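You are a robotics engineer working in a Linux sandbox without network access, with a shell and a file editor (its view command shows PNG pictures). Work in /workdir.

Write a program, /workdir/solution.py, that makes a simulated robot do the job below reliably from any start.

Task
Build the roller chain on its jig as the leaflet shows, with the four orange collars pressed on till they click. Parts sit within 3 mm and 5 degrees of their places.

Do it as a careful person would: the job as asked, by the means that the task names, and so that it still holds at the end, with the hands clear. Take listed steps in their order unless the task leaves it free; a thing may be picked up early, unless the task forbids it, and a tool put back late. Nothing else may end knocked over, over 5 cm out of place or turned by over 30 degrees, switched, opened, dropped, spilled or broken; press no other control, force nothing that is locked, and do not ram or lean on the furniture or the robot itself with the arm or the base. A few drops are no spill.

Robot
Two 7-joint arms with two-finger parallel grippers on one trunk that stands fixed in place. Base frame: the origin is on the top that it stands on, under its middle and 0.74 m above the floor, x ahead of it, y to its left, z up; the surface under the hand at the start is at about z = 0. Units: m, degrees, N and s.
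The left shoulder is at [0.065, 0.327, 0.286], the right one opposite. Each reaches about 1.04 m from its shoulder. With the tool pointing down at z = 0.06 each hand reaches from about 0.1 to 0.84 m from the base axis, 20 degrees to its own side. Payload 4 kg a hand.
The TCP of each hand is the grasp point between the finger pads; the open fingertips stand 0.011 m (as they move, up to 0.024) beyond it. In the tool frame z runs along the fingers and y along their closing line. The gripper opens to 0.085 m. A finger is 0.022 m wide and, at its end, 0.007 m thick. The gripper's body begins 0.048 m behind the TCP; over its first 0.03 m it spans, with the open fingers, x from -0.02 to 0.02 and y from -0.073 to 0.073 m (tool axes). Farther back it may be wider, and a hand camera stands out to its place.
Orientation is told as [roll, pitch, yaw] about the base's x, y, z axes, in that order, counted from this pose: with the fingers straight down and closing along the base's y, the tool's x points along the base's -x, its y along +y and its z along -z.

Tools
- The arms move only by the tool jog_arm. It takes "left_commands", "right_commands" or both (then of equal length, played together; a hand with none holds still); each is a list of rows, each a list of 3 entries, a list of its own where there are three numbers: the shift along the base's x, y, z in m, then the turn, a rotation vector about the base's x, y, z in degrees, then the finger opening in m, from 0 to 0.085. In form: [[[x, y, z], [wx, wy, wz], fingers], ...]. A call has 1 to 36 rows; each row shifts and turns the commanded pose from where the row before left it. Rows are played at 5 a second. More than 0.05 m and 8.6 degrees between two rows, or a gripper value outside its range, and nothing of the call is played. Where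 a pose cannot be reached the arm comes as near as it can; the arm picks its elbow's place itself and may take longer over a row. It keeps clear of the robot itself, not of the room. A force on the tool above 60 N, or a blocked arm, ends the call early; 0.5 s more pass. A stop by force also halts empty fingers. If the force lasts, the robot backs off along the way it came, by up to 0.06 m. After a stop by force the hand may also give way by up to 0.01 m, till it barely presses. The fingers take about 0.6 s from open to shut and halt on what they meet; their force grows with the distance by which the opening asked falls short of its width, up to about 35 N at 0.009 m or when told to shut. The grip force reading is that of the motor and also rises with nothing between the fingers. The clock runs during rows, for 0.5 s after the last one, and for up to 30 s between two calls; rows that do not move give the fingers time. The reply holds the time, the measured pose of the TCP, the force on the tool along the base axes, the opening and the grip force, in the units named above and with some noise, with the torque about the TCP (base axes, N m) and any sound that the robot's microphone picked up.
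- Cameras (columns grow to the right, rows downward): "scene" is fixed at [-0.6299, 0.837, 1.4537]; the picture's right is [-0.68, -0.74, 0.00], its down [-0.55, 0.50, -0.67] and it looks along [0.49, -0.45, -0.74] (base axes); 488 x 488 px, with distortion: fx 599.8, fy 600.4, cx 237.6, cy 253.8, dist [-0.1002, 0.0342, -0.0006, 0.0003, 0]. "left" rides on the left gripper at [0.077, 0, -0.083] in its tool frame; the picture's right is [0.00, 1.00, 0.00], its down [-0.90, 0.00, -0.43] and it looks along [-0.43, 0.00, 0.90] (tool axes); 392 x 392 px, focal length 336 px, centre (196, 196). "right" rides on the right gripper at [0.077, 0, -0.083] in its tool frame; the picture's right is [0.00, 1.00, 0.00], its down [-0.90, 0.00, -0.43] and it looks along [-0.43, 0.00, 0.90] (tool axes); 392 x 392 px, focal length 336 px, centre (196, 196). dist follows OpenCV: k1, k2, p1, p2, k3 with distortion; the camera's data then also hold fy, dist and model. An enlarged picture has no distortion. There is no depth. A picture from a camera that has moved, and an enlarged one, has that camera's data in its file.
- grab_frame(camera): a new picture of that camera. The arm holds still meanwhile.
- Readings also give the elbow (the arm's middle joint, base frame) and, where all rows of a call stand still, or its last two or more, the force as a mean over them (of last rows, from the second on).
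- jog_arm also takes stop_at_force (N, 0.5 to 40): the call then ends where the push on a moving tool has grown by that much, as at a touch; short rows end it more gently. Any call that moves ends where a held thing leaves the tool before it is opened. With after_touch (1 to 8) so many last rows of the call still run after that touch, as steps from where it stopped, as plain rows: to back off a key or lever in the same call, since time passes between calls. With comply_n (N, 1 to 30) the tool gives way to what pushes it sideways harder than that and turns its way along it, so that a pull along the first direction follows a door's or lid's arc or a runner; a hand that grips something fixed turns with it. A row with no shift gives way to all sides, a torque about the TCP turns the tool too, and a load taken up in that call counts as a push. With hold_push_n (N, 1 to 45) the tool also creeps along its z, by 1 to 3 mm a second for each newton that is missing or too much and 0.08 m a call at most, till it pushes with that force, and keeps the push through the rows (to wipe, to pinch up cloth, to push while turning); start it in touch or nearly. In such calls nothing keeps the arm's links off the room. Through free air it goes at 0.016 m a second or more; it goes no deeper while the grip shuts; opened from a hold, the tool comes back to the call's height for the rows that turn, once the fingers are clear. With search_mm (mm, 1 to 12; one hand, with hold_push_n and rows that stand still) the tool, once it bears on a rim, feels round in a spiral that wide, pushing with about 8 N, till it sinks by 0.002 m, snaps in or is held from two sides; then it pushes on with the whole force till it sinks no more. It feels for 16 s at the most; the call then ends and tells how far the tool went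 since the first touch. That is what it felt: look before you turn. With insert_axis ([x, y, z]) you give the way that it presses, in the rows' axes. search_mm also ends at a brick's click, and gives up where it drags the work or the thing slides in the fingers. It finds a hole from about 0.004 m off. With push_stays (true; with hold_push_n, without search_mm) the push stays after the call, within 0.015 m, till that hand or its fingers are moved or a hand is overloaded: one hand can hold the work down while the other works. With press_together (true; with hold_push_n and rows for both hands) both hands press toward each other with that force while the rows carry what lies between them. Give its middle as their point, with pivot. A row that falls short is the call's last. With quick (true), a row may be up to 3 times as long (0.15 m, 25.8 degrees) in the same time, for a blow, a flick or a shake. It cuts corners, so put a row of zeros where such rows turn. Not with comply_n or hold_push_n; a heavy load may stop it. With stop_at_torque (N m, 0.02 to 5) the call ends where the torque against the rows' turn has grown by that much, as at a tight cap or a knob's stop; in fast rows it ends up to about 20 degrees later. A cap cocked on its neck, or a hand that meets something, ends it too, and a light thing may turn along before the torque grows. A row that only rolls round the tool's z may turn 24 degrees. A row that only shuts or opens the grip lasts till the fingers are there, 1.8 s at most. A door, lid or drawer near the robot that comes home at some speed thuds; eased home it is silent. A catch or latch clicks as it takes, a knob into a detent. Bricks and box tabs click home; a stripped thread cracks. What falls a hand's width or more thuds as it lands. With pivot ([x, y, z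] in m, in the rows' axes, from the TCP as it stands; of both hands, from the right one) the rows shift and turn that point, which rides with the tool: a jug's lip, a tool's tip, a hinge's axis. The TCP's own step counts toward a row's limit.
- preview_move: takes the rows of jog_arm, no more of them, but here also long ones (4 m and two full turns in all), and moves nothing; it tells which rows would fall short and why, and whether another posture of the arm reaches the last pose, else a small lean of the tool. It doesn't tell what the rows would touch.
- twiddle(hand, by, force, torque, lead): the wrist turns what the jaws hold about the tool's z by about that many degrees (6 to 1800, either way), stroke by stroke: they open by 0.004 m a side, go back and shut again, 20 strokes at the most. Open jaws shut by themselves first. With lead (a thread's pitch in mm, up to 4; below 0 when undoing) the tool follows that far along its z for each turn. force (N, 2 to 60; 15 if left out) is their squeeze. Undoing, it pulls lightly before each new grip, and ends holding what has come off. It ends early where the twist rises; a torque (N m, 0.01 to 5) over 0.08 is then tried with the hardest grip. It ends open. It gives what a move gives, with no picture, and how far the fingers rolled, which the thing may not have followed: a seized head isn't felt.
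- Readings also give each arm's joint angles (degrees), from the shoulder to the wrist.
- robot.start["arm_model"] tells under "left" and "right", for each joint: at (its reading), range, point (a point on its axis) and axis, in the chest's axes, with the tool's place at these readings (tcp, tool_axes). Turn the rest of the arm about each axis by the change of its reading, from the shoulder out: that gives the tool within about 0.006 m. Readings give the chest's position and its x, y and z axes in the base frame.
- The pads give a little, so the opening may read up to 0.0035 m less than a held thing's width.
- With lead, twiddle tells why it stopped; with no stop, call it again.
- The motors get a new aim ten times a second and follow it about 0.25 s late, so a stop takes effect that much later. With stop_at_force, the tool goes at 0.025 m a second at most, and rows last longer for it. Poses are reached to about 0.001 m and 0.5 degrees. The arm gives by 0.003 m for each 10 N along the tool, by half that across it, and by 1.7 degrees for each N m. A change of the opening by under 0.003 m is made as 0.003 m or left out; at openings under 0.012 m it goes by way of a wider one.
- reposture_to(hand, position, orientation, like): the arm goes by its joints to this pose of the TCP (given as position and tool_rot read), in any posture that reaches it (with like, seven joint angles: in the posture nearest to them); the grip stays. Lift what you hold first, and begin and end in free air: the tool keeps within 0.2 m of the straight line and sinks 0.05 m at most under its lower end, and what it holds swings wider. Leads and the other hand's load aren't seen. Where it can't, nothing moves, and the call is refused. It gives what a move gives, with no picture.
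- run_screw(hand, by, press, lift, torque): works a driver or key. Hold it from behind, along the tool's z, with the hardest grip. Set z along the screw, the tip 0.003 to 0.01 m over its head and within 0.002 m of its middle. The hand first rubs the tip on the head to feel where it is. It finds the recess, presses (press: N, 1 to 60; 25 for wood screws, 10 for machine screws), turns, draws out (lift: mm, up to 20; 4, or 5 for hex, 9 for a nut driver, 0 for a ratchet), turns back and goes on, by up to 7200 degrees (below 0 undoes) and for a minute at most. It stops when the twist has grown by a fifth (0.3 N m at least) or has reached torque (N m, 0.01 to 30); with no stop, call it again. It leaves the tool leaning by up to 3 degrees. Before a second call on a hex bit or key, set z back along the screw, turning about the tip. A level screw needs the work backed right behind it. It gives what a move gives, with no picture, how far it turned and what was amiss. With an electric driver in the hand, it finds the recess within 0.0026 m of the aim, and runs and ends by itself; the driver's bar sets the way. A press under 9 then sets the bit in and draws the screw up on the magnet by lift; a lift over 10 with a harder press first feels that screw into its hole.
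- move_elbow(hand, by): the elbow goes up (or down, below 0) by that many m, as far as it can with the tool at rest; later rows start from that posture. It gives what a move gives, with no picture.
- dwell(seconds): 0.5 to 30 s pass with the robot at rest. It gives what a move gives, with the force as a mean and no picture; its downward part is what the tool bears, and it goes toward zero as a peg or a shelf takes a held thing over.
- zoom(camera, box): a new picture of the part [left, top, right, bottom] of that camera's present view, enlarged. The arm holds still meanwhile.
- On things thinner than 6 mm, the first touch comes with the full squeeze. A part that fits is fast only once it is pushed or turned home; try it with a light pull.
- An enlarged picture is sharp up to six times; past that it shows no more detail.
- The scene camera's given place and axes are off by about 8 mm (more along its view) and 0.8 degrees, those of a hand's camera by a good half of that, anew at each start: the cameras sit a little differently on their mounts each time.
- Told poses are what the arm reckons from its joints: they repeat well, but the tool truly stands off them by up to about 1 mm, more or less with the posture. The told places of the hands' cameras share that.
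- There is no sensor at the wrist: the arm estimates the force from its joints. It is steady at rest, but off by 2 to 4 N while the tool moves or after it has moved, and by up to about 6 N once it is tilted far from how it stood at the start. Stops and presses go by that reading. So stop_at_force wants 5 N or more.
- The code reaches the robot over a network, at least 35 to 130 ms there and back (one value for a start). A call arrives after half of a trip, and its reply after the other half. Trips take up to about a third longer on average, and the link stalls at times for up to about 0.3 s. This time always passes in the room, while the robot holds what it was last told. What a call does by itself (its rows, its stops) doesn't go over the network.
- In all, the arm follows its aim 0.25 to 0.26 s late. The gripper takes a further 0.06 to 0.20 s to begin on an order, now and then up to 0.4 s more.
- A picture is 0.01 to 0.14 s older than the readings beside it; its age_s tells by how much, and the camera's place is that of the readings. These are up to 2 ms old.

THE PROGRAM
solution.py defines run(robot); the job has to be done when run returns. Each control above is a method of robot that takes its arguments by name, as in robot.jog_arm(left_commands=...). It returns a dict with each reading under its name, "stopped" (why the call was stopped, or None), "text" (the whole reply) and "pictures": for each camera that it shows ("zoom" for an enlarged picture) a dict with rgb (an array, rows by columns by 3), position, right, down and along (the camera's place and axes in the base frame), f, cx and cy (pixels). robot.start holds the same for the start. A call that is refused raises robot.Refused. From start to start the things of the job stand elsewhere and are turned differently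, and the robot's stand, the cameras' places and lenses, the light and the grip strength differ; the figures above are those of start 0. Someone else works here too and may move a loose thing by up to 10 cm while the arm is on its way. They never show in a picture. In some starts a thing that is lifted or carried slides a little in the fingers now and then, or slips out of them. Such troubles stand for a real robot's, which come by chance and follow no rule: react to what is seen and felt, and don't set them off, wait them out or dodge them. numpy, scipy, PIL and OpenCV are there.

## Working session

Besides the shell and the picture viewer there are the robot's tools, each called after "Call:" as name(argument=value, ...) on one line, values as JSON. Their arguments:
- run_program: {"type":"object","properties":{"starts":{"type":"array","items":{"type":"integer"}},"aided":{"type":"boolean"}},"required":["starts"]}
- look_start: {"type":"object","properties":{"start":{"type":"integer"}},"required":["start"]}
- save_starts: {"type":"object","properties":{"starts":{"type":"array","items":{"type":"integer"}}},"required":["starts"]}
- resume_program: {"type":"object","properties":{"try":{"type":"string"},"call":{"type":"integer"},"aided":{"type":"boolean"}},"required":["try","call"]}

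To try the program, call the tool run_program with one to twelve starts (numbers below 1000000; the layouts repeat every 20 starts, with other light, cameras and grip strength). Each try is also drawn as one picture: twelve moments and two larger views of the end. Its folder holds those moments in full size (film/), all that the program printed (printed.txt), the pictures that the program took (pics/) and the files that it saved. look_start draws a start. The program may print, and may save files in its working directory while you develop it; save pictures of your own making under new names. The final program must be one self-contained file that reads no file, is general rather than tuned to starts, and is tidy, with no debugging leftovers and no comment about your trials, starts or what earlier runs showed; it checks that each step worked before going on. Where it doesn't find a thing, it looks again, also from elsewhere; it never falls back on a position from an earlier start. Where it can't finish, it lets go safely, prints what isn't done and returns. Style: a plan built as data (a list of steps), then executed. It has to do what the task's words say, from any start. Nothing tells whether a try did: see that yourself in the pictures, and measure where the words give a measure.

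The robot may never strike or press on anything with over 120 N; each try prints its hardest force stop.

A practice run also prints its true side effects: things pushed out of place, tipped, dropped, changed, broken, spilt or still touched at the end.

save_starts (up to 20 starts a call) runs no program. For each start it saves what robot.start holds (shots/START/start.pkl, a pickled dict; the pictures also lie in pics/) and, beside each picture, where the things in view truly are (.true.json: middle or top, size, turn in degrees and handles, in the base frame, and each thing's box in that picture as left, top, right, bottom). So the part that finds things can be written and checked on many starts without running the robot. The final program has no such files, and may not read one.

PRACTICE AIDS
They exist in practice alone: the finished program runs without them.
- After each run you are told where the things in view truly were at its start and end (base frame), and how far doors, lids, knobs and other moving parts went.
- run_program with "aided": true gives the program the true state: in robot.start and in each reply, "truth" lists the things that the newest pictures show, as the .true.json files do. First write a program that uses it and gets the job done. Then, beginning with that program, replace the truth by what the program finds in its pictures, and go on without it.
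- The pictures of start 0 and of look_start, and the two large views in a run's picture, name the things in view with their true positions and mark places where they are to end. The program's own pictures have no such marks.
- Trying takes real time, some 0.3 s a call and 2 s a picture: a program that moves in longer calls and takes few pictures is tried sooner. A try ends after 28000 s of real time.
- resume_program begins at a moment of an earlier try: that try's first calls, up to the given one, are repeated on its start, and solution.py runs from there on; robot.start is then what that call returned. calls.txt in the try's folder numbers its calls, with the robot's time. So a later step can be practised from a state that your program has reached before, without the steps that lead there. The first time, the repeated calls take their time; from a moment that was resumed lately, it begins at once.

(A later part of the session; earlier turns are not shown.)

```bash
cd /workdir && cat src/d_vision.py
```

```text
# ---------------------------------------------------------------- vision

Fit = namedtuple('Fit', 'pose score count')

FOCAL, PIXELS = 336.1, 392
CELL = 5 * MM
CAMERA_ON_TOOL = Pose((0.077, 0, -0.083), turn('y', -25.5) @ turn('z', 90))


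class Sight:
    """What a hand camera at some place can see past its own fingers."""

    def __init__(self, tool, mount, opening, focal=FOCAL, centre=(PIXELS / 2, PIXELS / 2)):
        self.tool, self.fingers = tool, fingers(tool, opening + 2.4 * MM)
        self.focal, self.centre = focal, np.array(centre) - 0.5
        self.set_mount(mount)

    def set_mount(self, mount):
        """Places the camera: the mount is how it sits off its nominal place on the tool."""
        self.camera = self.tool * CAMERA_ON_TOOL * mount

    def project(self, points):
        local = self.camera.inverse()(points)
        depth = np.maximum(local[..., 2], 1e-3)
        return self.centre + self.focal * local[..., :2] / depth[..., None], depth

    def ray(self, pixels):
        flat = (np.asarray(pixels, float) - self.centre) / self.focal
        return np.concatenate([flat, np.ones_like(flat[..., :1])], axis=-1) @ self.camera.R.T

    def at_height(self, pixels, z):
        ray = self.ray(pixels)
        return self.camera.t + ray * ((z - self.camera.t[2]) / np.minimum(ray[..., 2:], -1e-3))

    def clear(self, points, others=(), margin=3):
        """Which points are in the picture and hidden neither by the fingers nor by the other bodies."""
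        pixels, depth = self.project(points)
        clear = (depth > 0.02) & (pixels.min(1) > margin) & (pixels.max(1) < PIXELS - 1 - margin)
        for body, grow in [(self.fingers, 1.2 * MM)] + [(other, -0.1 * MM) for other in others]:
            back = body.pose.inverse()
            clear[clear] = ~body.shape.hides(back(points[clear]), back(self.camera.t), grow)
        return clear

    def outline(self, body, others=()):
        """The body's visible edge points: places, pixels, unit normals in the picture, depths."""
        points, tangents = body.shape.edges(body.pose.inverse()(self.camera.t))
        points, tangents = body.pose(points), tangents @ body.pose.R.T
        keep = self.clear(points, [body, *others])
        points, tangents = points[keep], tangents[keep]
        pixels, depth = self.project(points)
        along = unit(self.project(points + 1e-4 * tangents)[0] - pixels)
        return points, pixels, np.c_[-along[:, 1], along[:, 0]], depth


class View(Sight):
    """A hand camera's picture."""

    def __init__(self, picture, mount, tcp, opening):
        axes = np.column_stack([picture['right'], picture['down'], picture['along']])
        tool = Pose(tcp, Rotation.from_matrix(axes).as_matrix() @ CAMERA_ON_TOOL.R.T)
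        super().__init__(tool, mount, opening, picture['f'], (picture['cx'], picture['cy']))
        rgb = np.asarray(picture['rgb'], np.float32)
        self.rgb = cv2.GaussianBlur(rgb, (0, 0), 0.8)
        self.smooth = cv2.GaussianBlur(20 * np.sqrt(rgb + 12), (0, 0), 0.8)
        self.fields = {}

    def colours(self, points):
        """Red, green and blue where the points show."""
        return self.sample(self.rgb, self.project(points)[0]).T

    def sample(self, image, pixels):
        flat = pixels.reshape(len(pixels), -1, 2).astype(np.float32)
        values = cv2.remap(image, flat[..., 0], flat[..., 1], cv2.INTER_LINEAR, borderMode=cv2.BORDER_REPLICATE)
        return values.reshape(*pixels.shape[:-1], -1)

    def edge_offsets(self, pixels, normals, width):
        """For each point, the offset in pixels to the likeliest edge along its normal, and that edge's weight."""
        reach = math.ceil(width) + 2
        steps = np.arange(-reach, reach + 1.0)
        tangents = np.c_[normals[:, 1], -normals[:, 0]]
        line = pixels[:, None] + steps[:, None] * normals[:, None]
        profile = sum(self.sample(self.smooth, line + k * tangents[:, None]) for k in (-1.5, 0, 1.5)) / 3
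        slope = np.linalg.norm(profile[:, 2:] - profile[:, :-2], axis=2) / 2
        before, here, after = slope[:, :-2], slope[:, 1:-1], slope[:, 2:]
        steps = steps[2:-2]
        merit = np.sqrt(here) * ((here >= before) & (here > after)) * np.exp(-(steps / width) ** 2)
        rows, best = np.arange(len(pixels)), merit.argmax(1)
        a, b, c = before[rows, best], here[rows, best], after[rows, best]
        offsets = steps[best] + (0.5 * (a - c) / np.minimum(a - 2 * b + c, -1e-6)).clip(-0.5, 0.5)
        return offsets, (merit.max(1) > 0) * b ** 2 / (b ** 2 + 4.0 ** 2)

    def field(self, shrink):
        """Edge directions as doubled angles, of length up to 1, in the picture shrunk by a whole factor."""
        if shrink not in self.fields:
            side = PIXELS // shrink
            small = cv2.resize(self.smooth[:side * shrink, :side * shrink], (side, side), interpolation=cv2.INTER_AREA)
            dx, dy = (cv2.Sobel(small, cv2.CV_32F, *order, scale=1 / 8) for order in ((1, 0), (0, 1)))
            xx, yy, xy = (dx * dx).sum(2), (dy * dy).sum(2), (dx * dy).sum(2)
            field = np.dstack([xx - yy, 2 * xy]) / (xx + yy + 5.0 ** 2)[..., None]
            self.fields[shrink] = cv2.GaussianBlur(field, (0, 0), 0.6)
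        return self.fields[shrink]


def doubled(normals):
    return np.c_[normals[:, 0] ** 2 - normals[:, 1] ** 2, 2 * normals[:, 0] * normals[:, 1]]


def balance(normals):
    """Weights, 1 on average, with which the edges of each direction count about the same in all."""
    weights = 1 / (0.1 + ((normals @ (normals.T @ normals / len(normals))) * normals).sum(1))
    return weights / weights.mean()


def sweep(view, shape, poses, reach, others=(), slide=UP, least=0.1):
    """Tries the poses at all shifts up to reach, square to slide; returns the peaks (merit, pose), best first."""
    found = []
    for pose in poses:
        points, pixels, normals, depth = view.outline(Body(shape, pose), others)
        if len(points) < 12:
            continue
        scale = view.focal / depth.mean()
        shrink = max(1, round(scale * shape.spacing / 2))
        span = math.ceil(reach * scale / shrink)
        cells = np.round((pixels + 0.5) / shrink - 0.5).astype(int)
        low, high = cells.min(0), cells.max(0) + 1
        template = np.zeros((*(high - low)[::-1], 2), np.float32)
        votes = doubled(normals) * balance(normals)[:, None] / (len(points) + 8)
        np.add.at(template, tuple((cells - low).T[::-1]), votes)
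        field = np.pad(view.field(shrink), ((span, span + 2), (span, span + 2), (0, 0)))
        merit = cv2.matchTemplate(field[low[1]:high[1] + 2 * span, low[0]:high[0] + 2 * span], template, cv2.TM_CCORR)
        window = np.ones((2 * round(8 * MM * scale / shrink) + 1,) * 2, np.uint8)
        v, u = np.nonzero((merit > least) & (merit >= cv2.dilate(merit, window)))
        middle = points.mean(0)
        rays = view.ray(view.project(middle)[0] + shrink * np.c_[u - span, v - span])
        moved = view.camera.t + rays * ((middle - view.camera.t) @ slide / (rays @ slide))[:, None]
        found += [(value, pose.shifted(place - middle)) for value, place in zip(merit[v, u], moved)]
    return sorted(found, key=lambda item: -item[0])


def edge_equations(view, body, others, width):
    """One equation for each edge point: place, its pull per m of shift, offset in m, weight and agreement."""
    points, pixels, normals, depth = view.outline(body, others)
    if len(points) == 0:
        return points, points, depth, depth, depth
    scale = view.focal / depth
    window = max(1.8, width * scale.mean())
    offsets, strength = view.edge_offsets(pixels, normals, window)
    slant = (normals * (pixels - view.centre)).sum(1) / view.focal
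    pull = np.c_[normals, -slant] @ view.camera.R.T
    weight = strength / (1 + (offsets / (0.45 * window)) ** 2) ** 2
    aligned = (view.sample(view.field(1), pixels + offsets[:, None] * normals) * doubled(normals)).sum(1) > 0.05
    agreement = balance(normals) * strength * aligned / (1 + (offsets / np.maximum(1.0, 0.28 * MM * scale)) ** 4)
    return points, pull, offsets / scale, weight, agreement


def twist_rows(points, pull, origin, axes):
    return np.c_[pull @ axes, np.cross(points - origin, pull) @ axes]


def spread(shift, angle):
    """How far a pose is expected to be off: three shifts in mm and three turns in degrees."""
    return np.r_[np.array(shift) * MM, np.radians(angle)]


EDGE_NOISE = 0.25 * MM
WIDTHS = (1.5 * MM, 1.0 * MM, 0.7 * MM, 0.5 * MM, 0.35 * MM, 0.35 * MM)
STANDING = spread((10, 10, 0.4), (0.1, 0.1, 10))
SPOTTED = spread((10, 10, 2), (0.1, 0.1, 10))
GLIMPSED = spread((10, 10, 3), (4, 4, 10))
FALLEN = spread((10, 10, 10), (6, 6, 10))
IN_HAND = spread((2.5, 0.7, 5), (1, 5, 1))


def refine(views, shape, pose, sigma=STANDING, others=(), axes=np.eye(3), widths=WIDTHS):
    """Fits a shape's edges to the pictures' edges; the score is the share of them that was found."""
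    total, agreement = np.zeros(6), []
    for width in widths:
        parts = [edge_equations(view, Body(shape, pose), others, width) for view in views]
        points, pull, offset, weight, agreement = (np.concatenate(part) for part in zip(*parts))
        rows = twist_rows(points, pull, pose.t, axes)
        weighted = rows.T * weight / EDGE_NOISE ** 2
        step = np.linalg.solve(weighted @ rows + np.diag(sigma ** -2), weighted @ offset - total / sigma ** 2)
        total += step
        pose = pose.nudged(step, axes)
    return Fit(pose, sum(agreement) / (len(agreement) + 5), len(agreement))


def shows(view, part, others=(), count=None):
    """Whether, for each of the part's marks or the first so many, most of the spots in sight have its colour."""
    for colour, spots in part.marks[:count]:
        sunk = part.shape.distances(part.pose.inverse()(spots)) < 0.05 * MM
        spots = spots[view.clear(spots, others) & (sunk | view.clear(spots, [part]))]
        if len(spots) < 2 or colour(*view.colours(spots)).mean() < 0.5:
            return False
    return True


def along_ray(view, part, rise):
    """The part so much higher, on the same line of sight."""
    return part.shifted(view.at_height(view.project(part.middle)[0], part.middle[2] + rise) - part.middle)


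def set_down(view, part, height):
    """The part as it fits the view best with its lowest point at a known height."""
    pose = along_ray(view, part, height - part.foot).pose
    return Part(part.kind, refine([view], part.shape, pose, STANDING).pose).resting_on(height)


def on_tray(view, part):
    """Whether the wood of a tray shows round the part."""
    skin = part.pose(part.shape.skin)
    ground = (skin + 0.008 * unit((skin - part.middle) * (1, 1, 0))) * (1, 1, 0) + TRAY_TOP * UP
    ground = ground[view.clear(ground, [part])]
    return len(ground) > 0 and is_wood(*view.colours(ground)).mean() > 0.4


def scan(view, models, others=(), sigma=SPOTTED, least=0.58):
    """The parts that a picture shows, as (score, part), best first. The models are one stance at its yaws."""
    tile, kind = PIXELS // 4, models[0].kind
    colour, spots = models[0].marks[0]
    wanted = colour(*view.rgb.transpose(2, 0, 1))
    peaks = []
    for u, v in itertools.product(range(0, PIXELS, tile), repeat=2):
        rows, columns = np.nonzero(wanted[v:v + tile, u:u + tile])
        places = view.at_height(np.c_[columns + u, rows + v][::1 + len(rows) // 200], spots[:, 2].mean())
        places = places[view.clear(places, others)] * (1, 1, 0)
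        if len(places) >= 8:
            low, high = places.min(0), places.max(0)
            poses = [model.pose.shifted((low + high) / 2) for model in models]
            peaks += sweep(view, kind.shape, poses, (high - low).max() / 2 + 0.012, least=least / 2)
    found, tried = [], []
    for _, pose in sorted(peaks, key=lambda item: -item[0]):
        part = Part(kind, pose)
        if sum(apart(part.middle, place) < 0.016 for place in tried) < 4 and shows(view, part, others, 1):
            tried.append(part.middle)
            centred = sweep(view, kind.shape, [pose], 0.005, others)
            fit = refine([view], kind.shape, centred[0][1] if centred else pose, sigma, others)
            part = Part(kind, fit.pose)
            if fit.score > least and fit.count > 0.25 * len(kind.shape.points) and shows(view, part, others):
                found.append((fit.score, part))
                tried += [part.middle] * 2
    return sorted(found, key=lambda item: -item[0])


def locate(views, shape, poses, reach, sigma, others=(), axes=np.eye(3)):
    """The best fit that begins near one of the poses, of which the first is the likeliest."""
    def merit(fit):
        shift, twist = difference(poses[0], fit.pose)
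        surprise = np.linalg.norm(np.r_[shift @ axes, np.radians(twist) @ axes] / sigma)
        return fit.score - 0.02 * min(surprise, 3)

    peaks = sweep(views[-1], shape, poses, reach, others, axes[:, 2])
    fits = [refine(views, shape, pose, sigma, others, axes) for pose in poses[:1] + [pose for _, pose in peaks[:5]]]
    fits += [refine(views, shape, max(fits, key=merit).pose, sigma, others, axes)]
    return max(fits, key=merit)


def laid_out(views, others):
    """The parts that stand upright on the table or on a tray, as (score, part), best first."""
    stands = [(kind, kind.rests[0]) for kind in PARTS] + [(PLATE, 4 * MM)]
    found = [(score, set_down(view, part, max(kind.rests) if on_tray(view, part) else 0))
             for view in views for kind, floor in stands for score, part in scan(view, stances(kind, 0, floor), others)]
    return sorted(found, key=lambda item: -item[0])


def glimpses(views, kind, floors, known, others):
    """What may be parts of a kind beside the known ones, however they lie, the likeliest first."""
    found = []
    for view, tilt, floor in itertools.product(views, {0, *kind.tilts}, floors):
        for score, part in scan(view, stances(kind, tilt, floor), others, GLIMPSED, 0.42):
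            if not any(clash(along_ray(view, part, other.middle[2] - part.middle[2]), other)
                       for other in known if other.kind is kind and apart(other.middle, part.middle) < 0.1):
                found.append((score, part))
    parts = []
    for _, part in sorted(found, key=lambda item: -item[0]):
        if all(apart(part.middle, other.middle) > 0.015 for other in parts):
            parts.append(part)
    return parts


def plausible(views, part, known):
    """Whether a fitted part is in full view, has its colours, and reaches neither into the table nor into others."""
    return (part.foot > -5 * MM and not any(clash(part, other) for other in known)
            and all(view.clear(part.pose(part.shape.skin)).mean() > 0.8 for view in views)
            and any(shows(view, part, known) for view in views))


def identify(view, glimpse, floors, known):
    """The readings (score, part) of what lies near a glimpsed part, in any stance and on any floor, best first."""
    kind, pixel = glimpse.kind, view.project(glimpse.middle)[0]
    rocks = [turn('x', a) @ turn('y', b) for a, b in itertools.product((0, -8, 8, -16, 16), repeat=2)]

    def merit(fit):
        return fit.score * plausible([view], Part(kind, fit.pose), known)

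    def readings(tilts):
        rough = []
        for floor, tilt in itertools.product(floors, tilts):
            models = stances(kind, tilt, floor)
            place = view.at_height(pixel, models[0].middle[2]) * (1, 1, 0)
            peaks = sweep(view, kind.shape, [model.pose.shifted(place) for model in models], 0.025)
            rough += [refine([view], kind.shape, pose, FALLEN, known) for _, pose in peaks[:8]]
        for fit in sorted(rough, key=lambda fit: -merit(fit) - fit.score)[:2]:
            fits = [fit]
            for _ in range(2):
                poses = [Part(kind, fits[-1].pose).turned(R).pose for R in rocks]
                fits.append(locate([view], kind.shape, poses, 0.005, FALLEN, known))
            yield max(((merit(fit), Part(kind, fit.pose)) for fit in fits), key=lambda item: item[0])

    found, tall = [], kind.height > 0.04
    for tilt in {0, *kind.tilts}:
        found += readings((tilt, tilt - 13, tilt + 13) if tall and tilt % 180 else (tilt,))
    if tall and all(score < 0.6 for score, _ in found):
        found += [*readings(range(25, 75, 11)), *readings(range(115, 165, 11))]
    return sorted(found, key=lambda item: -item[0])


def triangulate(views, parts, known):
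    """The part that fits all the views best, with its score, of those that the first view suggests."""
    def fitted(part):
        fit = refine(views, part.shape, part.pose, FALLEN, known)
        return fit.score, Part(part.kind, fit.pose)

    found = [fitted(along_ray(views[0], part, rise * MM)) for part in parts for rise in range(-12, 13, 3)]
    for _, part in sorted(found, key=lambda item: -item[0])[:3]:
        options = [option for option in (part, part.reversed()) if part.kind.round or option.pose.tilt < 110]
        found += [fitted(option.turned(turn(axis, angle))) for option in options
                  for axis, angle in (('x', 0), ('x', -6), ('x', 6), ('y', -6), ('y', 6))]
    ranked = sorted(found, key=lambda item: -item[0])
    return next((item for item in ranked if plausible(views, item[1], known)), (0, None))


def locate_held(view, part, point):
    """Where a part is that was gripped at a point and may have slid and tipped between the fingers."""
    def search(pose, reach, pitches, slides, rolls=(0,)):
        pivot = Pose(pose(point), view.tool.R)
        poses = [pivot * Pose(z * MM * UP, turn('y', pitch) @ turn('x', roll)) * pivot.inverse() * pose
                 for pitch, z, roll in itertools.product(*(sorted(v, key=abs) for v in (pitches, slides, rolls)))]
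        return locate([view], part.shape, poses, reach, IN_HAND, axes=view.tool.R)

    near = 0.008, range(-8, 9, 2), range(-3, 13, 3)
    nearer = 0.004, range(-5, 6), np.arange(-4.5, 5, 1.5)
    far = 0.02, range(-48, 49, 3), range(-12, 21, 4)
    askew = 0.008, range(-8, 9, 4), range(-4, 9, 4), range(-27, 28, 3)
    best = Fit(part.pose, 0, 0)
    for extent in (near, nearer, far, nearer, askew, nearer):
        fit = search(best.pose if extent is nearer else part.pose, *extent)
        best = max(best, fit, key=lambda fit: fit.score)
        if best.score > 0.7:
            break
    return best


def on_plumb_line(view, part, point, place):
    """The part moved along its line of sight toward the upright through the place where its point was gripped.

    One picture tells a small part's distance poorly, and a part that slides in the fingers slides down.
    """
    ray, doubt = unit(part.pose(point) - view.camera.t), 30 * MM ** 2 / part.shape.size[0]
    shift = ray[:2] @ (place - part.pose(point))[:2] / (ray[:2] @ ray[:2] + (0.5 * MM / doubt) ** 2)
    return part.shifted(shift * ray) if abs(shift) < 3 * MM else part


def survey_grid():
    x, y = np.mgrid[0.1:0.8:CELL, -0.7:0.9:CELL]
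    return np.dstack([x, y, np.zeros(x.shape)])


def tint(views):
    """By what factors light and camera have changed red, green and blue, judged by the table in the views."""
    pixels = np.concatenate([view.rgb[::6, ::6].reshape(-1, 3) for view in views])
    table = pixels[is_table(*(pixels * (0.85, 1, 1)).T)]
    return np.median(table, axis=0) / TABLE_COLOUR if len(table) > 0.1 * len(pixels) else np.ones(3)


def covered(views, colour):
    """A map of the table: where any of the views shows that colour. They come in fours, each four from one place."""
    grid = survey_grid()
    points, found = grid.reshape(-1, 3), np.zeros(grid[..., 0].size, bool)
    for first in range(0, len(views), 4):
        factors = tint(views[first:first + 4])
        for view in views[first:first + 4]:
            seen = view.clear(points)
            found[seen] |= colour(*view.colours(points[seen]) / factors[:, None])
    return found.reshape(grid.shape[:2])


class Ground:
    """Where the table is bare, and where trays stand on it."""

    def __init__(self, views):
        bare = cv2.medianBlur(covered(views, is_table).astype(np.uint8), 3)
        self.grid, self.wood = survey_grid(), covered(views, is_wood)
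        self.rooms = cv2.distanceTransform(np.pad(bare, 1), cv2.DIST_L2, 5)[1:-1, 1:-1] * CELL

    def cells(self, points):
        cells = np.round((points - self.grid[0, 0])[:, :2] / CELL).astype(int)
        return tuple(cells.clip(0, np.array(self.rooms.shape) - 1).T)

    def room(self, points):
        """How far the bare table reaches round the points."""
        return self.rooms[self.cells(points)]

    def in_tray(self, body):
        """What share of a body, as far as it is just over the table, would be inside a tray."""
        points = body.pose(body.shape.skin)
        points = points[points[:, 2] < 0.6 * TRAY_TOP]
        return self.wood[self.cells(points)].mean() if len(points) else 0

    def spots(self, room):
        """Places with at least so much bare table round them, well spread, the roomiest first."""
        places = self.grid[::2, ::2].reshape(-1, 3)
        places, spots = places[self.room(places) >= room], []
        for place in places[np.argsort(-self.room(places).clip(0, 2 * room), kind='stable')]:
            if all(apart(place, spot) > 0.07 for spot in spots):
                spots.append(place)
        return spots


def find_stand(views):
    """The leaflet on its stand, as two bodies, from the corners of the paper that the views show on the table."""
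    mask = (covered(views, is_paper) & ~covered(views, is_table)).astype(np.uint8)
    mask = cv2.morphologyEx(mask, cv2.MORPH_CLOSE, np.ones((3, 3), np.uint8))
    mask = cv2.morphologyEx(mask, cv2.MORPH_OPEN, np.ones((3, 3), np.uint8))
    count, labels = cv2.connectedComponents(mask)
    best, stand = 0.08, []
    for label in range(1, count):
        cells = survey_grid()[labels == label]
        left, right = (cells[np.argmax(side * cells[:, 1] - cells[:, 0])] for side in (1, -1))
        if len(cells) > 200 and abs(apart(left, right) - STAND_WIDTH) < best:
            best = abs(apart(left, right) - STAND_WIDTH)
            foot = Pose((left + right) / 2, turn('z', heading(left - right) - 90))
            stand = [Body(STAND_FACE, foot * Pose(R=turn('y', -STAND_SLANT))), Body(STAND_BACK, foot)]
    return stand


def find_holders(parts):
    """The blocks that hold the parts as they are laid out: a spacer under each plate, and one block for the pegs."""
    pegs = [part.pose.t for part in parts if part.kind is PEG]
    spacers = [Body(SPACER, part.pose) for part in parts if part.kind is PLATE and part.foot > TRAY_TOP + 5 * MM]
    return spacers + [Body(PEG_HOLDER, Pose((a + b) / 2 * (1, 1, 0), turn('z', heading(a - b))))
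                      for a, b in itertools.combinations(pegs, 2) if abs(apart(a, b) - 0.07) < 0.01]


def jig_parts(pose):
    """The posts and spikes of a jig whose middle stands on the table at that pose."""
    return {name: Part(kind, pose * Pose((along * MM, 0, JIG_TOP))) for name, (kind, along) in FIXTURES.items()}


def find_jig(views):
    """The jig, as the pair of posts that has the right distance and the bar beneath it; None if there is none."""
    posts = [(score, post, view) for view in views for score, post in scan(view, stances(POST, 0, JIG_TOP))]
    best, jig = 0.0, None
    for (score_a, a, view_a), (score_b, b, view_b) in itertools.combinations(posts, 2):
        if abs(apart(a.pose.t, b.pose.t) - 0.25) < 0.02:
            pose = Pose((a.pose.t + b.pose.t) / 2 * (1, 1, 0), turn('z', heading(a.pose.t - b.pose.t)))
            line = pose(np.array([[x, 0, 18] for x in range(-150, 151, 10)]) * MM)
            steel = np.concatenate([is_steel(*view.colours(line[view.clear(line)])) for view in (view_a, view_b)])
            merit = (score_a + score_b) * steel.mean() ** 2
            if steel.mean() > 0.5 and merit > best:
                best, jig = merit, pose
    return jig


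def fit_mount(views, jig):
    """The camera's mount and the jig's pose, from views of the jig that were taken with the nominal mount."""
    heights = [jig.shifted(z * MM * UP) for z in (0, -5, 5, -10, 10)]
    loose = spread((10, 10, 10), (0.1, 0.1, 3))
    seen = [locate([view], JIG_PEGS, heights, 0.025, loose).pose for view in views]
    sigma = np.r_[spread((20, 20, 0.3), (0.01, 0.01, 3)), spread((8, 8, 8), (0.6, 0.6, 0.6))]
    mount, total = Pose(), np.zeros(12)
    for width in (0.5 * MM,) * 2 + WIDTHS:
        normal, target, scores = np.diag(sigma ** -2), -total / sigma ** 2, []
        for view, apparent in zip(views, seen):
            points, pull, offset, weight, agreement = edge_equations(view, Body(JIG_PEGS, apparent), (), width)
            offset = offset + (pull * (points - (jig * apparent.inverse())(points))).sum(1)
            rows = np.c_[twist_rows(points, pull, jig.t, np.eye(3)),
                         -twist_rows(points, pull, view.camera.t, view.tool.R @ CAMERA_ON_TOOL.R)]
            weighted = rows.T * weight / EDGE_NOISE ** 2
            normal, target = normal + weighted @ rows, target + weighted @ offset
            scores.append(sum(agreement) / (len(agreement) + 5))
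        step = np.linalg.solve(normal, target)
        total += step
        jig, mount = jig.nudged(step[:6], np.eye(3)), mount.nudged(step[6:], np.eye(3))
        for view in views:
            view.set_mount(mount)
        seen = [jig] * len(views)
    return mount, jig, scores
```

```bash
cd /workdir && cat src/e_arm.py src/g_plan.py src/z_run.py src/dev.py
```

```text
# ---------------------------------------------------------------- arms

SHOULDERS = {'left': np.array([0.06, 0.33, 0.286]), 'right': np.array([0.06, -0.33, 0.286])}
OUTWARD = {'left': 1, 'right': -1}
UPPER_ARM, FOREARM, HAND = 0.4208, 0.3144, 0.3095
NEAREST, FARTHEST = 0.252, 0.715
BORDERLINE = 100  # the cost of a pose just beyond a limit: it is not planned for, but will do if it comes about
FINGERS_DOWN = np.diag([-1.0, 1.0, -1.0])
WIDE_OPEN = 0.085
HAND_POINTS = np.array([[0, 0.06, -0.06], [0, -0.06, -0.06], [0.085, 0, -0.085], [0, 0, -0.15], [0, 0, -HAND]])


class Aim(namedtuple('Aim', 'position yaw lean roll', defaults=(0.0, 0.0))):
    """A tool pose. The lean is about the closing line; if it is positive the camera is on the high side."""

    @classmethod
    def of(cls, pose):
        turned = pose.R @ FINGERS_DOWN
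        return cls(pose.t, pose.yaw + 180, -math.degrees(math.asin(turned[2, 0])), heading(turned[2, :0:-1]))

    @property
    def pose(self):
        return Pose(self.position, turn('z', self.yaw) @ turn('y', self.lean) @ turn('x', self.roll) @ FINGERS_DOWN)

    def shifted(self, by):
        return self._replace(position=self.position + by)

    def raised(self, by):
        return self.shifted(by * UP)

    def at_height(self, z):
        return self.raised(z - self.position[2])


def wrist_offset(side, pose):
    return pose.t - HAND * pose.R[:, 2] - SHOULDERS[side]


def joint_angles(side, pose):
    """The posture with the elbow straight up that reaches a tool pose."""
    wrist = wrist_offset(side, pose)
    span = np.linalg.norm(wrist)

    def corner(a, b, across):
        return math.degrees(math.acos(max(-1, min(1, (a * a + b * b - across * across) / (2 * a * b)))))

    elbow = 180 - corner(UPPER_ARM, FOREARM, span)
    shoulder = 90 - math.degrees(math.asin(wrist[2] / span)) - corner(UPPER_ARM, span, FOREARM)
    rest = (turn('z', heading(wrist)) @ turn('y', shoulder + elbow)).T @ pose.R @ turn('z', 180)
    sign = OUTWARD[side]
    return [-sign * heading(wrist), shoulder, 0.0, elbow, sign * heading(rest[:, 2]),
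            Pose(R=rest).tilt, sign * heading((-rest[2, 0], rest[2, 1]))]


def in_range(side, aim):
    """Whether the arm can pass through a pose with its elbow up."""
    pose = aim.pose
    return np.linalg.norm(wrist_offset(side, pose)) < FARTHEST + 0.01 and 8 < joint_angles(side, pose)[5] < 116


def strain(side, aim):
    """How awkward a pose is for an arm, in the same measure as degrees of lean; infinite if out of reach."""
    pose = aim.pose
    wrist = wrist_offset(side, pose)
    span = np.linalg.norm(wrist)
    if not NEAREST - 0.01 <= span <= FARTHEST + 0.01:
        return math.inf
    joints = joint_angles(side, pose)
    points, own = pose(HAND_POINTS), SHOULDERS[side]
    over_mast = own + wrist * max(0, min(1, -own[1] / (wrist[1] or 1e-9)))
    margins = [(min(apart(p, own) for p in points) - 0.072) / 0.03,
               (min(apart(p, own * (1, -1, 1)) for p in points) - 0.16) / 0.04,
               (min(apart(p, (0, 0)) for p in [*points, over_mast]) - 0.10) / 0.04,
               (span - NEAREST) / 0.025, (FARTHEST - span) / 0.05, (108 - abs(joints[0])) / 10,
               (110 - abs(joints[4])) / 15, (joints[5] - 12) / 15, (114 - joints[5]) / 10, (160 - abs(joints[6])) / 35]
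    if min(margins) < -0.15:
        return math.inf
    return 8 * sum(max(0, 1 - margin) ** 2 for margin in margins) + BORDERLINE * (min(margins) < 0)


class Arm:
    """One arm with its gripper and camera. Both arms share the newest readings."""

    def __init__(self, robot, readings, side):
        self.robot, self.readings, self.side = robot, readings, side
        self.grip = WIDE_OPEN
        self.mount = Pose()
        self.clicked = self.fell_short = False
        self.aim, self.trust = self.measured, 1

    def read(self, name):
        return self.readings[f'{self.side}_{name}']

    @property
    def measured(self):
        roll, lean, yaw = self.read('tool_rot')
        return Aim(np.array(self.read('position')), yaw, lean, roll)

    @property
    def twisted(self):
        """Whether the upper arm has rolled far round or the wrist has flipped over."""
        joints = self.read('joint angles')
        return abs(joints[2]) > 90 or joints[5] < 0

    def miss(self, aim):
        """How far the tool is from an aim; a degree counts as a millimetre."""
        shift, twist = difference(self.measured.pose, aim.pose)
        return max(np.linalg.norm(shift), np.linalg.norm(twist) * MM)

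    def unwound(self, aim, last_joint=None):
        """The same pose, with a yaw that counts whole turns the way the last joint does."""
        if last_joint is None:
            last_joint = joint_angles(self.side, aim.pose)[6]
        rough = heading(wrist_offset(self.side, aim.pose)) - 180 - OUTWARD[self.side] * last_joint
        return aim._replace(yaw=rough + wrap(aim.yaw - rough))

    def path(self, goals, step, swing=7.5):
        """Aims through the goals, bent round the zone that is too near the shoulder and the last joint's stop."""
        aims = [self.unwound(self.aim, self.read('joint angles')[6])]
        for goal in goals:
            start, goal = aims[-1], self.unwound(goal)
            distance = np.linalg.norm(goal.position - start.position)
            count = math.ceil(max(distance / step, math.dist(start[1:], goal[1:]) / swing) - 1e-6)
            for share in np.arange(1, count) / count:
                aim = Aim(*(a + share * (b - a) for a, b in zip(start, goal)))
                if apart(start.position, goal.position) > 0.02 or abs(goal.yaw - start.yaw) > 20:
                    wrist = wrist_offset(self.side, aim.pose)
                    lacking = math.sqrt(max(0, NEAREST ** 2 - wrist[2] ** 2)) - math.hypot(*wrist[:2])
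                    aim = aim.shifted(max(0, lacking) * level(heading(wrist)))
                    aim = aim._replace(yaw=np.clip(aim.yaw, heading(wrist) - 355, heading(wrist) - 5))
                aims.append(aim)
            aims += [goal] * (count > 0)
        return aims[1:]

    def rows(self, aims, rest=0):
        rows, last = [], self.aim.pose
        for aim in aims:
            shift, twist = difference(last, aim.pose)
            parts = 1 + int(max(np.linalg.norm(shift) / 0.048, np.linalg.norm(twist) / 8.4))
            rows += [[(shift / parts).tolist(), (twist / parts).tolist(), self.grip]] * parts
            last = aim.pose
        return rows + [[[0, 0, 0], [0, 0, 0], self.grip]] * rest

    def call(self, control, **arguments):
        try:
            reply = getattr(self.robot, control)(**arguments)
        except self.robot.Refused as refusal:
            raise Trouble(f'{control} was refused: {refusal}') from None
        self.readings.update((key, value) for key, value in reply.items() if key != 'pictures')
        self.clicked |= 'snap' in reply['text']
        return reply

    def follow(self, aims, rest=3, **options):
        """Plays the aims and rests for so many rows; returns the reply of the call that ended the move."""
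        rows = self.rows(aims, rest)
        for first in range(0, len(rows), 36):
            reply = self.call('jog_arm', **{f'{self.side}_commands': rows[first:first + 36]}, **options)
            self.fell_short = 'out of reach' in reply['text']
            if reply['stopped'] or self.fell_short:
                self.aim, self.trust = self.measured, 1
                return reply
        self.aim = aims[-1] if aims else self.aim
        return reply

    def go(self, *goals, step=0.03, within=2.5 * MM):
        """Moves freely through the goals and makes sure that the tool has come to the last.

        Rows add up on the robot's own commanded pose, which is not told; each arrival refines what it is taken to be.
        """
        for _ in range(3):
            reply = self.follow(self.path(goals, step))
            if reply['stopped']:
                raise Trouble(f'the {self.side} arm was stopped: {reply["stopped"]}')
            miss = self.miss(goals[-1])
            self.trust = min(self.trust + 1, 5) if miss < 2 * MM else 1
            twist = np.concatenate(difference(self.aim.pose, self.measured.pose)) * np.repeat((1, math.radians(1)), 3)
            self.aim = Aim.of(self.aim.pose.nudged(twist / self.trust, np.eye(3)))
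            if miss < within:
                return
            log('   miss', mm(miss), self.measured, goals[-1], self.read('joint angles'))  #dev
            if miss > 0.03 and len(goals) > 1:
                break
            goals = goals[-1:]
        raise Unreached(f'the {self.side} arm does not reach its place')

    def reposture(self, aim):
        self.call('reposture_to', hand=self.side, position=aim.position.tolist(),
                  orientation=[aim.roll, aim.lean, wrap(aim.yaw)], like=joint_angles(self.side, aim.pose))
        self.aim, self.trust = self.measured, 1

    def lift_elbow(self):
        """Brings the elbow back up if it has swung aside on the way."""
        slope = math.radians(joint_angles(self.side, self.aim.pose)[1])
        sag = SHOULDERS[self.side][2] + UPPER_ARM * math.cos(slope) - self.read('elbow')[2]
        log('     posture', self.aim, np.round(self.read('joint angles')), np.round(joint_angles(self.side, self.aim.pose)), 'sag', round(sag, 3))  #dev
        if sag > 0.03:
            aim = self.aim
            self.call('move_elbow', hand=self.side, by=float(sag))
            log('     ELBOW', self.measured, np.round(self.read('joint angles')), self.read('elbow'))  #dev
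            self.go(aim, within=3 * MM)

        self.grip = float(opening)
        return self.follow([], rest=3)

    def sight(self, aim):
        return Sight(aim.pose, self.mount, self.read('opening'))

    def picture(self, left=0, top=0, side=PIXELS):
        """A new view of a square part of what the camera sees."""
        if side == PIXELS:
            picture = self.call('grab_frame', camera=self.side)['pictures'][self.side]
        else:
            picture = self.call('zoom', camera=self.side, box=[left, top, left + side, top + side])['pictures']['zoom']
        return View(picture, self.mount, self.read('position'), self.read('opening'))

    def look_at(self, bodies, margin):
        """A new view, enlarged to hold the bodies with a margin round them."""
        sight = self.sight(self.measured)
        pixels, depth = sight.project(np.vstack([body.pose(body.shape.skin) for body in bodies]))
        border = FOCAL * margin / depth[:, None].clip(0.03)
        low, high = (pixels - border).min(0).clip(0, PIXELS), (pixels + border).max(0).clip(0, PIXELS)
        side = int(np.clip((high - low).max(), 72, PIXELS))
        return self.picture(*(int(v) for v in np.clip((low + high - side) / 2, 0, PIXELS - side)), side)

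    def quarters(self):
        """Four enlarged, overlapping views that cover all that the camera sees."""
        return [self.picture(left, top, 232) for left in (0, PIXELS - 232) for top in (0, PIXELS - 232)]


# ---------------------------------------------------------------- the plan

# station: mm along the jig from its middle. height: mm of the part's foot over the table when it is home.
# supports: what it goes onto. push: N with which it is pressed home, or 0 if it slides on freely.
Step = namedtuple('Step', 'name kind station height supports push')

PLAN = [
    Step('pin 1', PIN, -75, 18, ('spike 1',), 0),
    Step('pin 2', PIN, -25, 18, ('spike 2',), 0),
    Step('pin 3', PIN, 25, 18, ('spike 3',), 0),
    Step('pin 4', PIN, 75, 18, ('spike 4',), 0),
    Step('lower plate 1-2', PLATE, -50, 22.5, ('pin 1', 'pin 2'), 0),
    Step('lower plate 3-4', PLATE, 50, 22.5, ('pin 3', 'pin 4'), 0),
    Step('inner link A-1', LINK, -100, 26.7, ('post A', 'pin 1'), 0),
    Step('inner link 2-3', LINK, 0, 26.7, ('pin 2', 'pin 3'), 0),
    Step('inner link 4-B', LINK, 100, 26.7, ('pin 4', 'post B'), 0),
    Step('upper plate 1-2', PLATE, -50, 57.3, ('pin 1', 'pin 2'), 0),
    Step('upper plate 3-4', PLATE, 50, 57.3, ('pin 3', 'pin 4'), 0),
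    Step('collar 1', COLLAR, -75, 62.4, ('pin 1',), 32),
    Step('collar 2', COLLAR, -25, 62.4, ('pin 2',), 32),
    Step('collar 3', COLLAR, 25, 62.4, ('pin 3',), 32),
    Step('collar 4', COLLAR, 75, 62.4, ('pin 4',), 32),
    Step('peg 1', PEG, -75, 48.3, ('collar 1',), 0),
    Step('peg 4', PEG, 75, 48.3, ('collar 4',), 0),
]


def run(robot):
    job = Job(robot)
    try:
        job.prepare()
        for step in PLAN:
            job.carry_out(step)
    except Trouble as trouble:
        print(f'giving up: {trouble}')
    job.withdraw()
    undone = [step.name for step in PLAN if step.name not in job.built]
    print('not done: ' + ', '.join(undone) if undone else 'the chain is built')


# ================= development hooks =================
import pickle, os, sys, time
np.set_printoptions(precision=4, suppress=True, linewidth=200)
_LOG = open('log.txt', 'w') if os.environ.get('OFFLINE') is None else sys.stdout
_N = {'call': 0, 'view': 0, 'clock': 0, 'truth': None}
def log(*a):
    print(f"[c{_N['call']:<4d} v{_N['view']:<3d} {_N['clock']:6.1f}]", *a, file=_LOG); _LOG.flush()
def mm(v): return np.round(np.array(v) * 1000, 1).tolist()
Aim.__repr__ = lambda a: f'<{mm(a.position)} y{wrap(a.yaw):.1f} l{a.lean:.1f} r{a.roll:.1f}>'
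NAME = {PIN: 'chain pin', PLATE: 'outer plate', LINK: 'inner link', COLLAR: 'snap collar', PEG: 'carrier peg'}
def truth_of(part):
    ts = [t for t in _N['truth'] or [] if t['name'] == NAME.get(part.kind)]
    if not ts: return ''
    t = min(ts, key=lambda t: np.linalg.norm(part.middle - t['centre']))
    return f"err{mm(part.middle - t['centre'])} tilt {t['tilt']}"
class Spy:
    def __init__(s, robot): s.r = robot; s.start = robot.start; s.Refused = robot.Refused; _N['truth'] = robot.start.get('truth')
    def __getattr__(s, name):
        def call(**kw):
            _N['call'] += 1; _N['kw'] = kw
            drop = _N.pop('drop', None) if name == 'jog_arm' else None
            if drop:
                key = next(k for k in kw if k.endswith('commands')); rows = kw[key] + [[[0, 0, 0], [0, 0, 0], 0]] * 20
                r = s.r.jog_arm(**{key: rows[:drop[0]] + [[a, b, drop[1]] for a, b, _ in rows[drop[0]:drop[0] + 4]]})
                r = s.r.jog_arm(**{key: [[[0, 0, 0], [0, 0, 0], 0.0]] * 3}); r['stopped'] = 'INJECTED drop'
            else:
                r = getattr(s.r, name)(**kw)
            _N['clock'] = r.get('clock', _N['clock'])
            if r.get('truth'): _N['truth'] = r['truth']
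            extra = [l for l in r['text'].split('\n') if l and not l.startswith(('left_', 'right_', 'left joints', 'right joints', 'chest', 'clock', 'every row', 'pictures', 'head'))]
            if name not in ('zoom', 'grab_frame') and (extra or r['stopped']): log('   >', name, str(r['stopped'])[:120], '|', ' / '.join(l for l in extra if not l.startswith('stopped in'))[:400], mm(r['left_position' if 'left_commands' in kw else 'right_position']))
            return r
        return call
_view_init = View.__init__
def _spy_view(self, picture, mount, tcp, opening):
    _view_init(self, picture, mount, tcp, opening)
    self.raw = np.asarray(picture['rgb']); self.n = _N['view']; _N['view'] += 1
    if os.environ.get('OFFLINE') is None:
        ok, png = cv2.imencode('.png', self.raw)
        pickle.dump(dict(pic={k: v for k, v in picture.items() if k != 'rgb'}, png=png, mount=(mount.t, mount.R), tcp=tcp, opening=opening, call=_N['call'], truth=_N['truth']), open(f'v{self.n:03d}.pkl', 'wb'))
View.__init__ = _spy_view
def load_view(run, n, mount=None):
    d = pickle.load(open(f'{run}/v{n:03d}.pkl', 'rb'))
    v = View(dict(d['pic'], rgb=cv2.imdecode(d['png'], cv2.IMREAD_UNCHANGED)), mount or Pose(*d['mount']), d['tcp'], d['opening'])
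    v.n = n; v.call = d['call']; v.truth = d['truth']
    return v
def overlay(view, bodies=(), others=(), k=2):
    im = cv2.resize(view.raw.astype(np.uint8), None, fx=k, fy=k, interpolation=cv2.INTER_CUBIC)
    for b in bodies:
        for u, v in view.outline(b, [o for o in list(bodies) + list(others) if o is not b])[1]:
            cv2.circle(im, (int(((u + .5) * k - .5) * 16), int(((v + .5) * k - .5) * 16)), 14, (255, 0, 255), -1, cv2.LINE_AA, 4)
    cv2.putText(im, str(view.n), (4, 22), 0, 0.8, (255, 0, 0), 2)
    return im
KINDS = {k.name: k for k in (*PARTS, POST, SPIKE)}
def _enc(o):
    if isinstance(o, Pose): return ('Pose', o.t, o.R)
    if isinstance(o, Part): return ('Part', o.kind.name, _enc(o.pose))
    if isinstance(o, Body): return ('Body', next(n for n in ('STAND_FACE', 'STAND_BACK', 'PEG_HOLDER', 'SPACER') if globals()[n] is o.shape), _enc(o.pose))
    if isinstance(o, Aim): return ('Aim', tuple(o))
    if isinstance(o, list): return ['list'] + [_enc(x) for x in o]
    if isinstance(o, dict): return {k: _enc(x) for k, x in o.items()}
    return ('raw', o)
def _dec(o):
    if isinstance(o, dict): return {k: _dec(x) for k, x in o.items()}
    if o[0] == 'list': return [_dec(x) for x in o[1:]]
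    if o[0] == 'Pose': return Pose(o[1], o[2])
    if o[0] == 'Part': return Part(KINDS[o[1]], _dec(o[2]))
    if o[0] == 'Body': return Body(globals()[o[1]], _dec(o[2]))
    if o[0] == 'Aim': return Aim(*o[1])
    return o[1]
def save_state(job, index):
    d = dict(job={k: _enc(getattr(job, k)) for k in ('jig', 'stand', 'holders', 'loose', 'built', 'held')}, rooms=job.ground.rooms.astype(np.float16), wood=job.ground.wood, side=job.arm.side, index=index,
             arms={s: {k: _enc(getattr(a, k)) for k in ('grip', 'mount', 'aim')} for s, a in job.arms.items()}, readings={k: v for k, v in job.arm.readings.items() if k not in ('pictures', 'truth')})
    pickle.dump(d, open(f'state_{_N["call"]}.pkl', 'wb'))
def load_state(job, path):
    d = pickle.load(open(path, 'rb'))
    for k, v in d['job'].items(): setattr(job, k + 's' * (k == 'holder'), _dec(v))
    for s, a in d['arms'].items():
        for k, v in a.items(): setattr(job.arms[s], k, _dec(v))
    job.arm = job.arms[d['side']]
    job.ground = Ground([])
    if 'rooms' in d: job.ground.rooms = d['rooms'].astype(np.float32)
    if 'wood' in d: job.ground.wood = d['wood']
    return d['index']
def offline_job(path):
    class R: start = pickle.load(open(path, 'rb'))['readings']; Refused = Exception
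    job = Job(R); return job, load_state(job, path)
```

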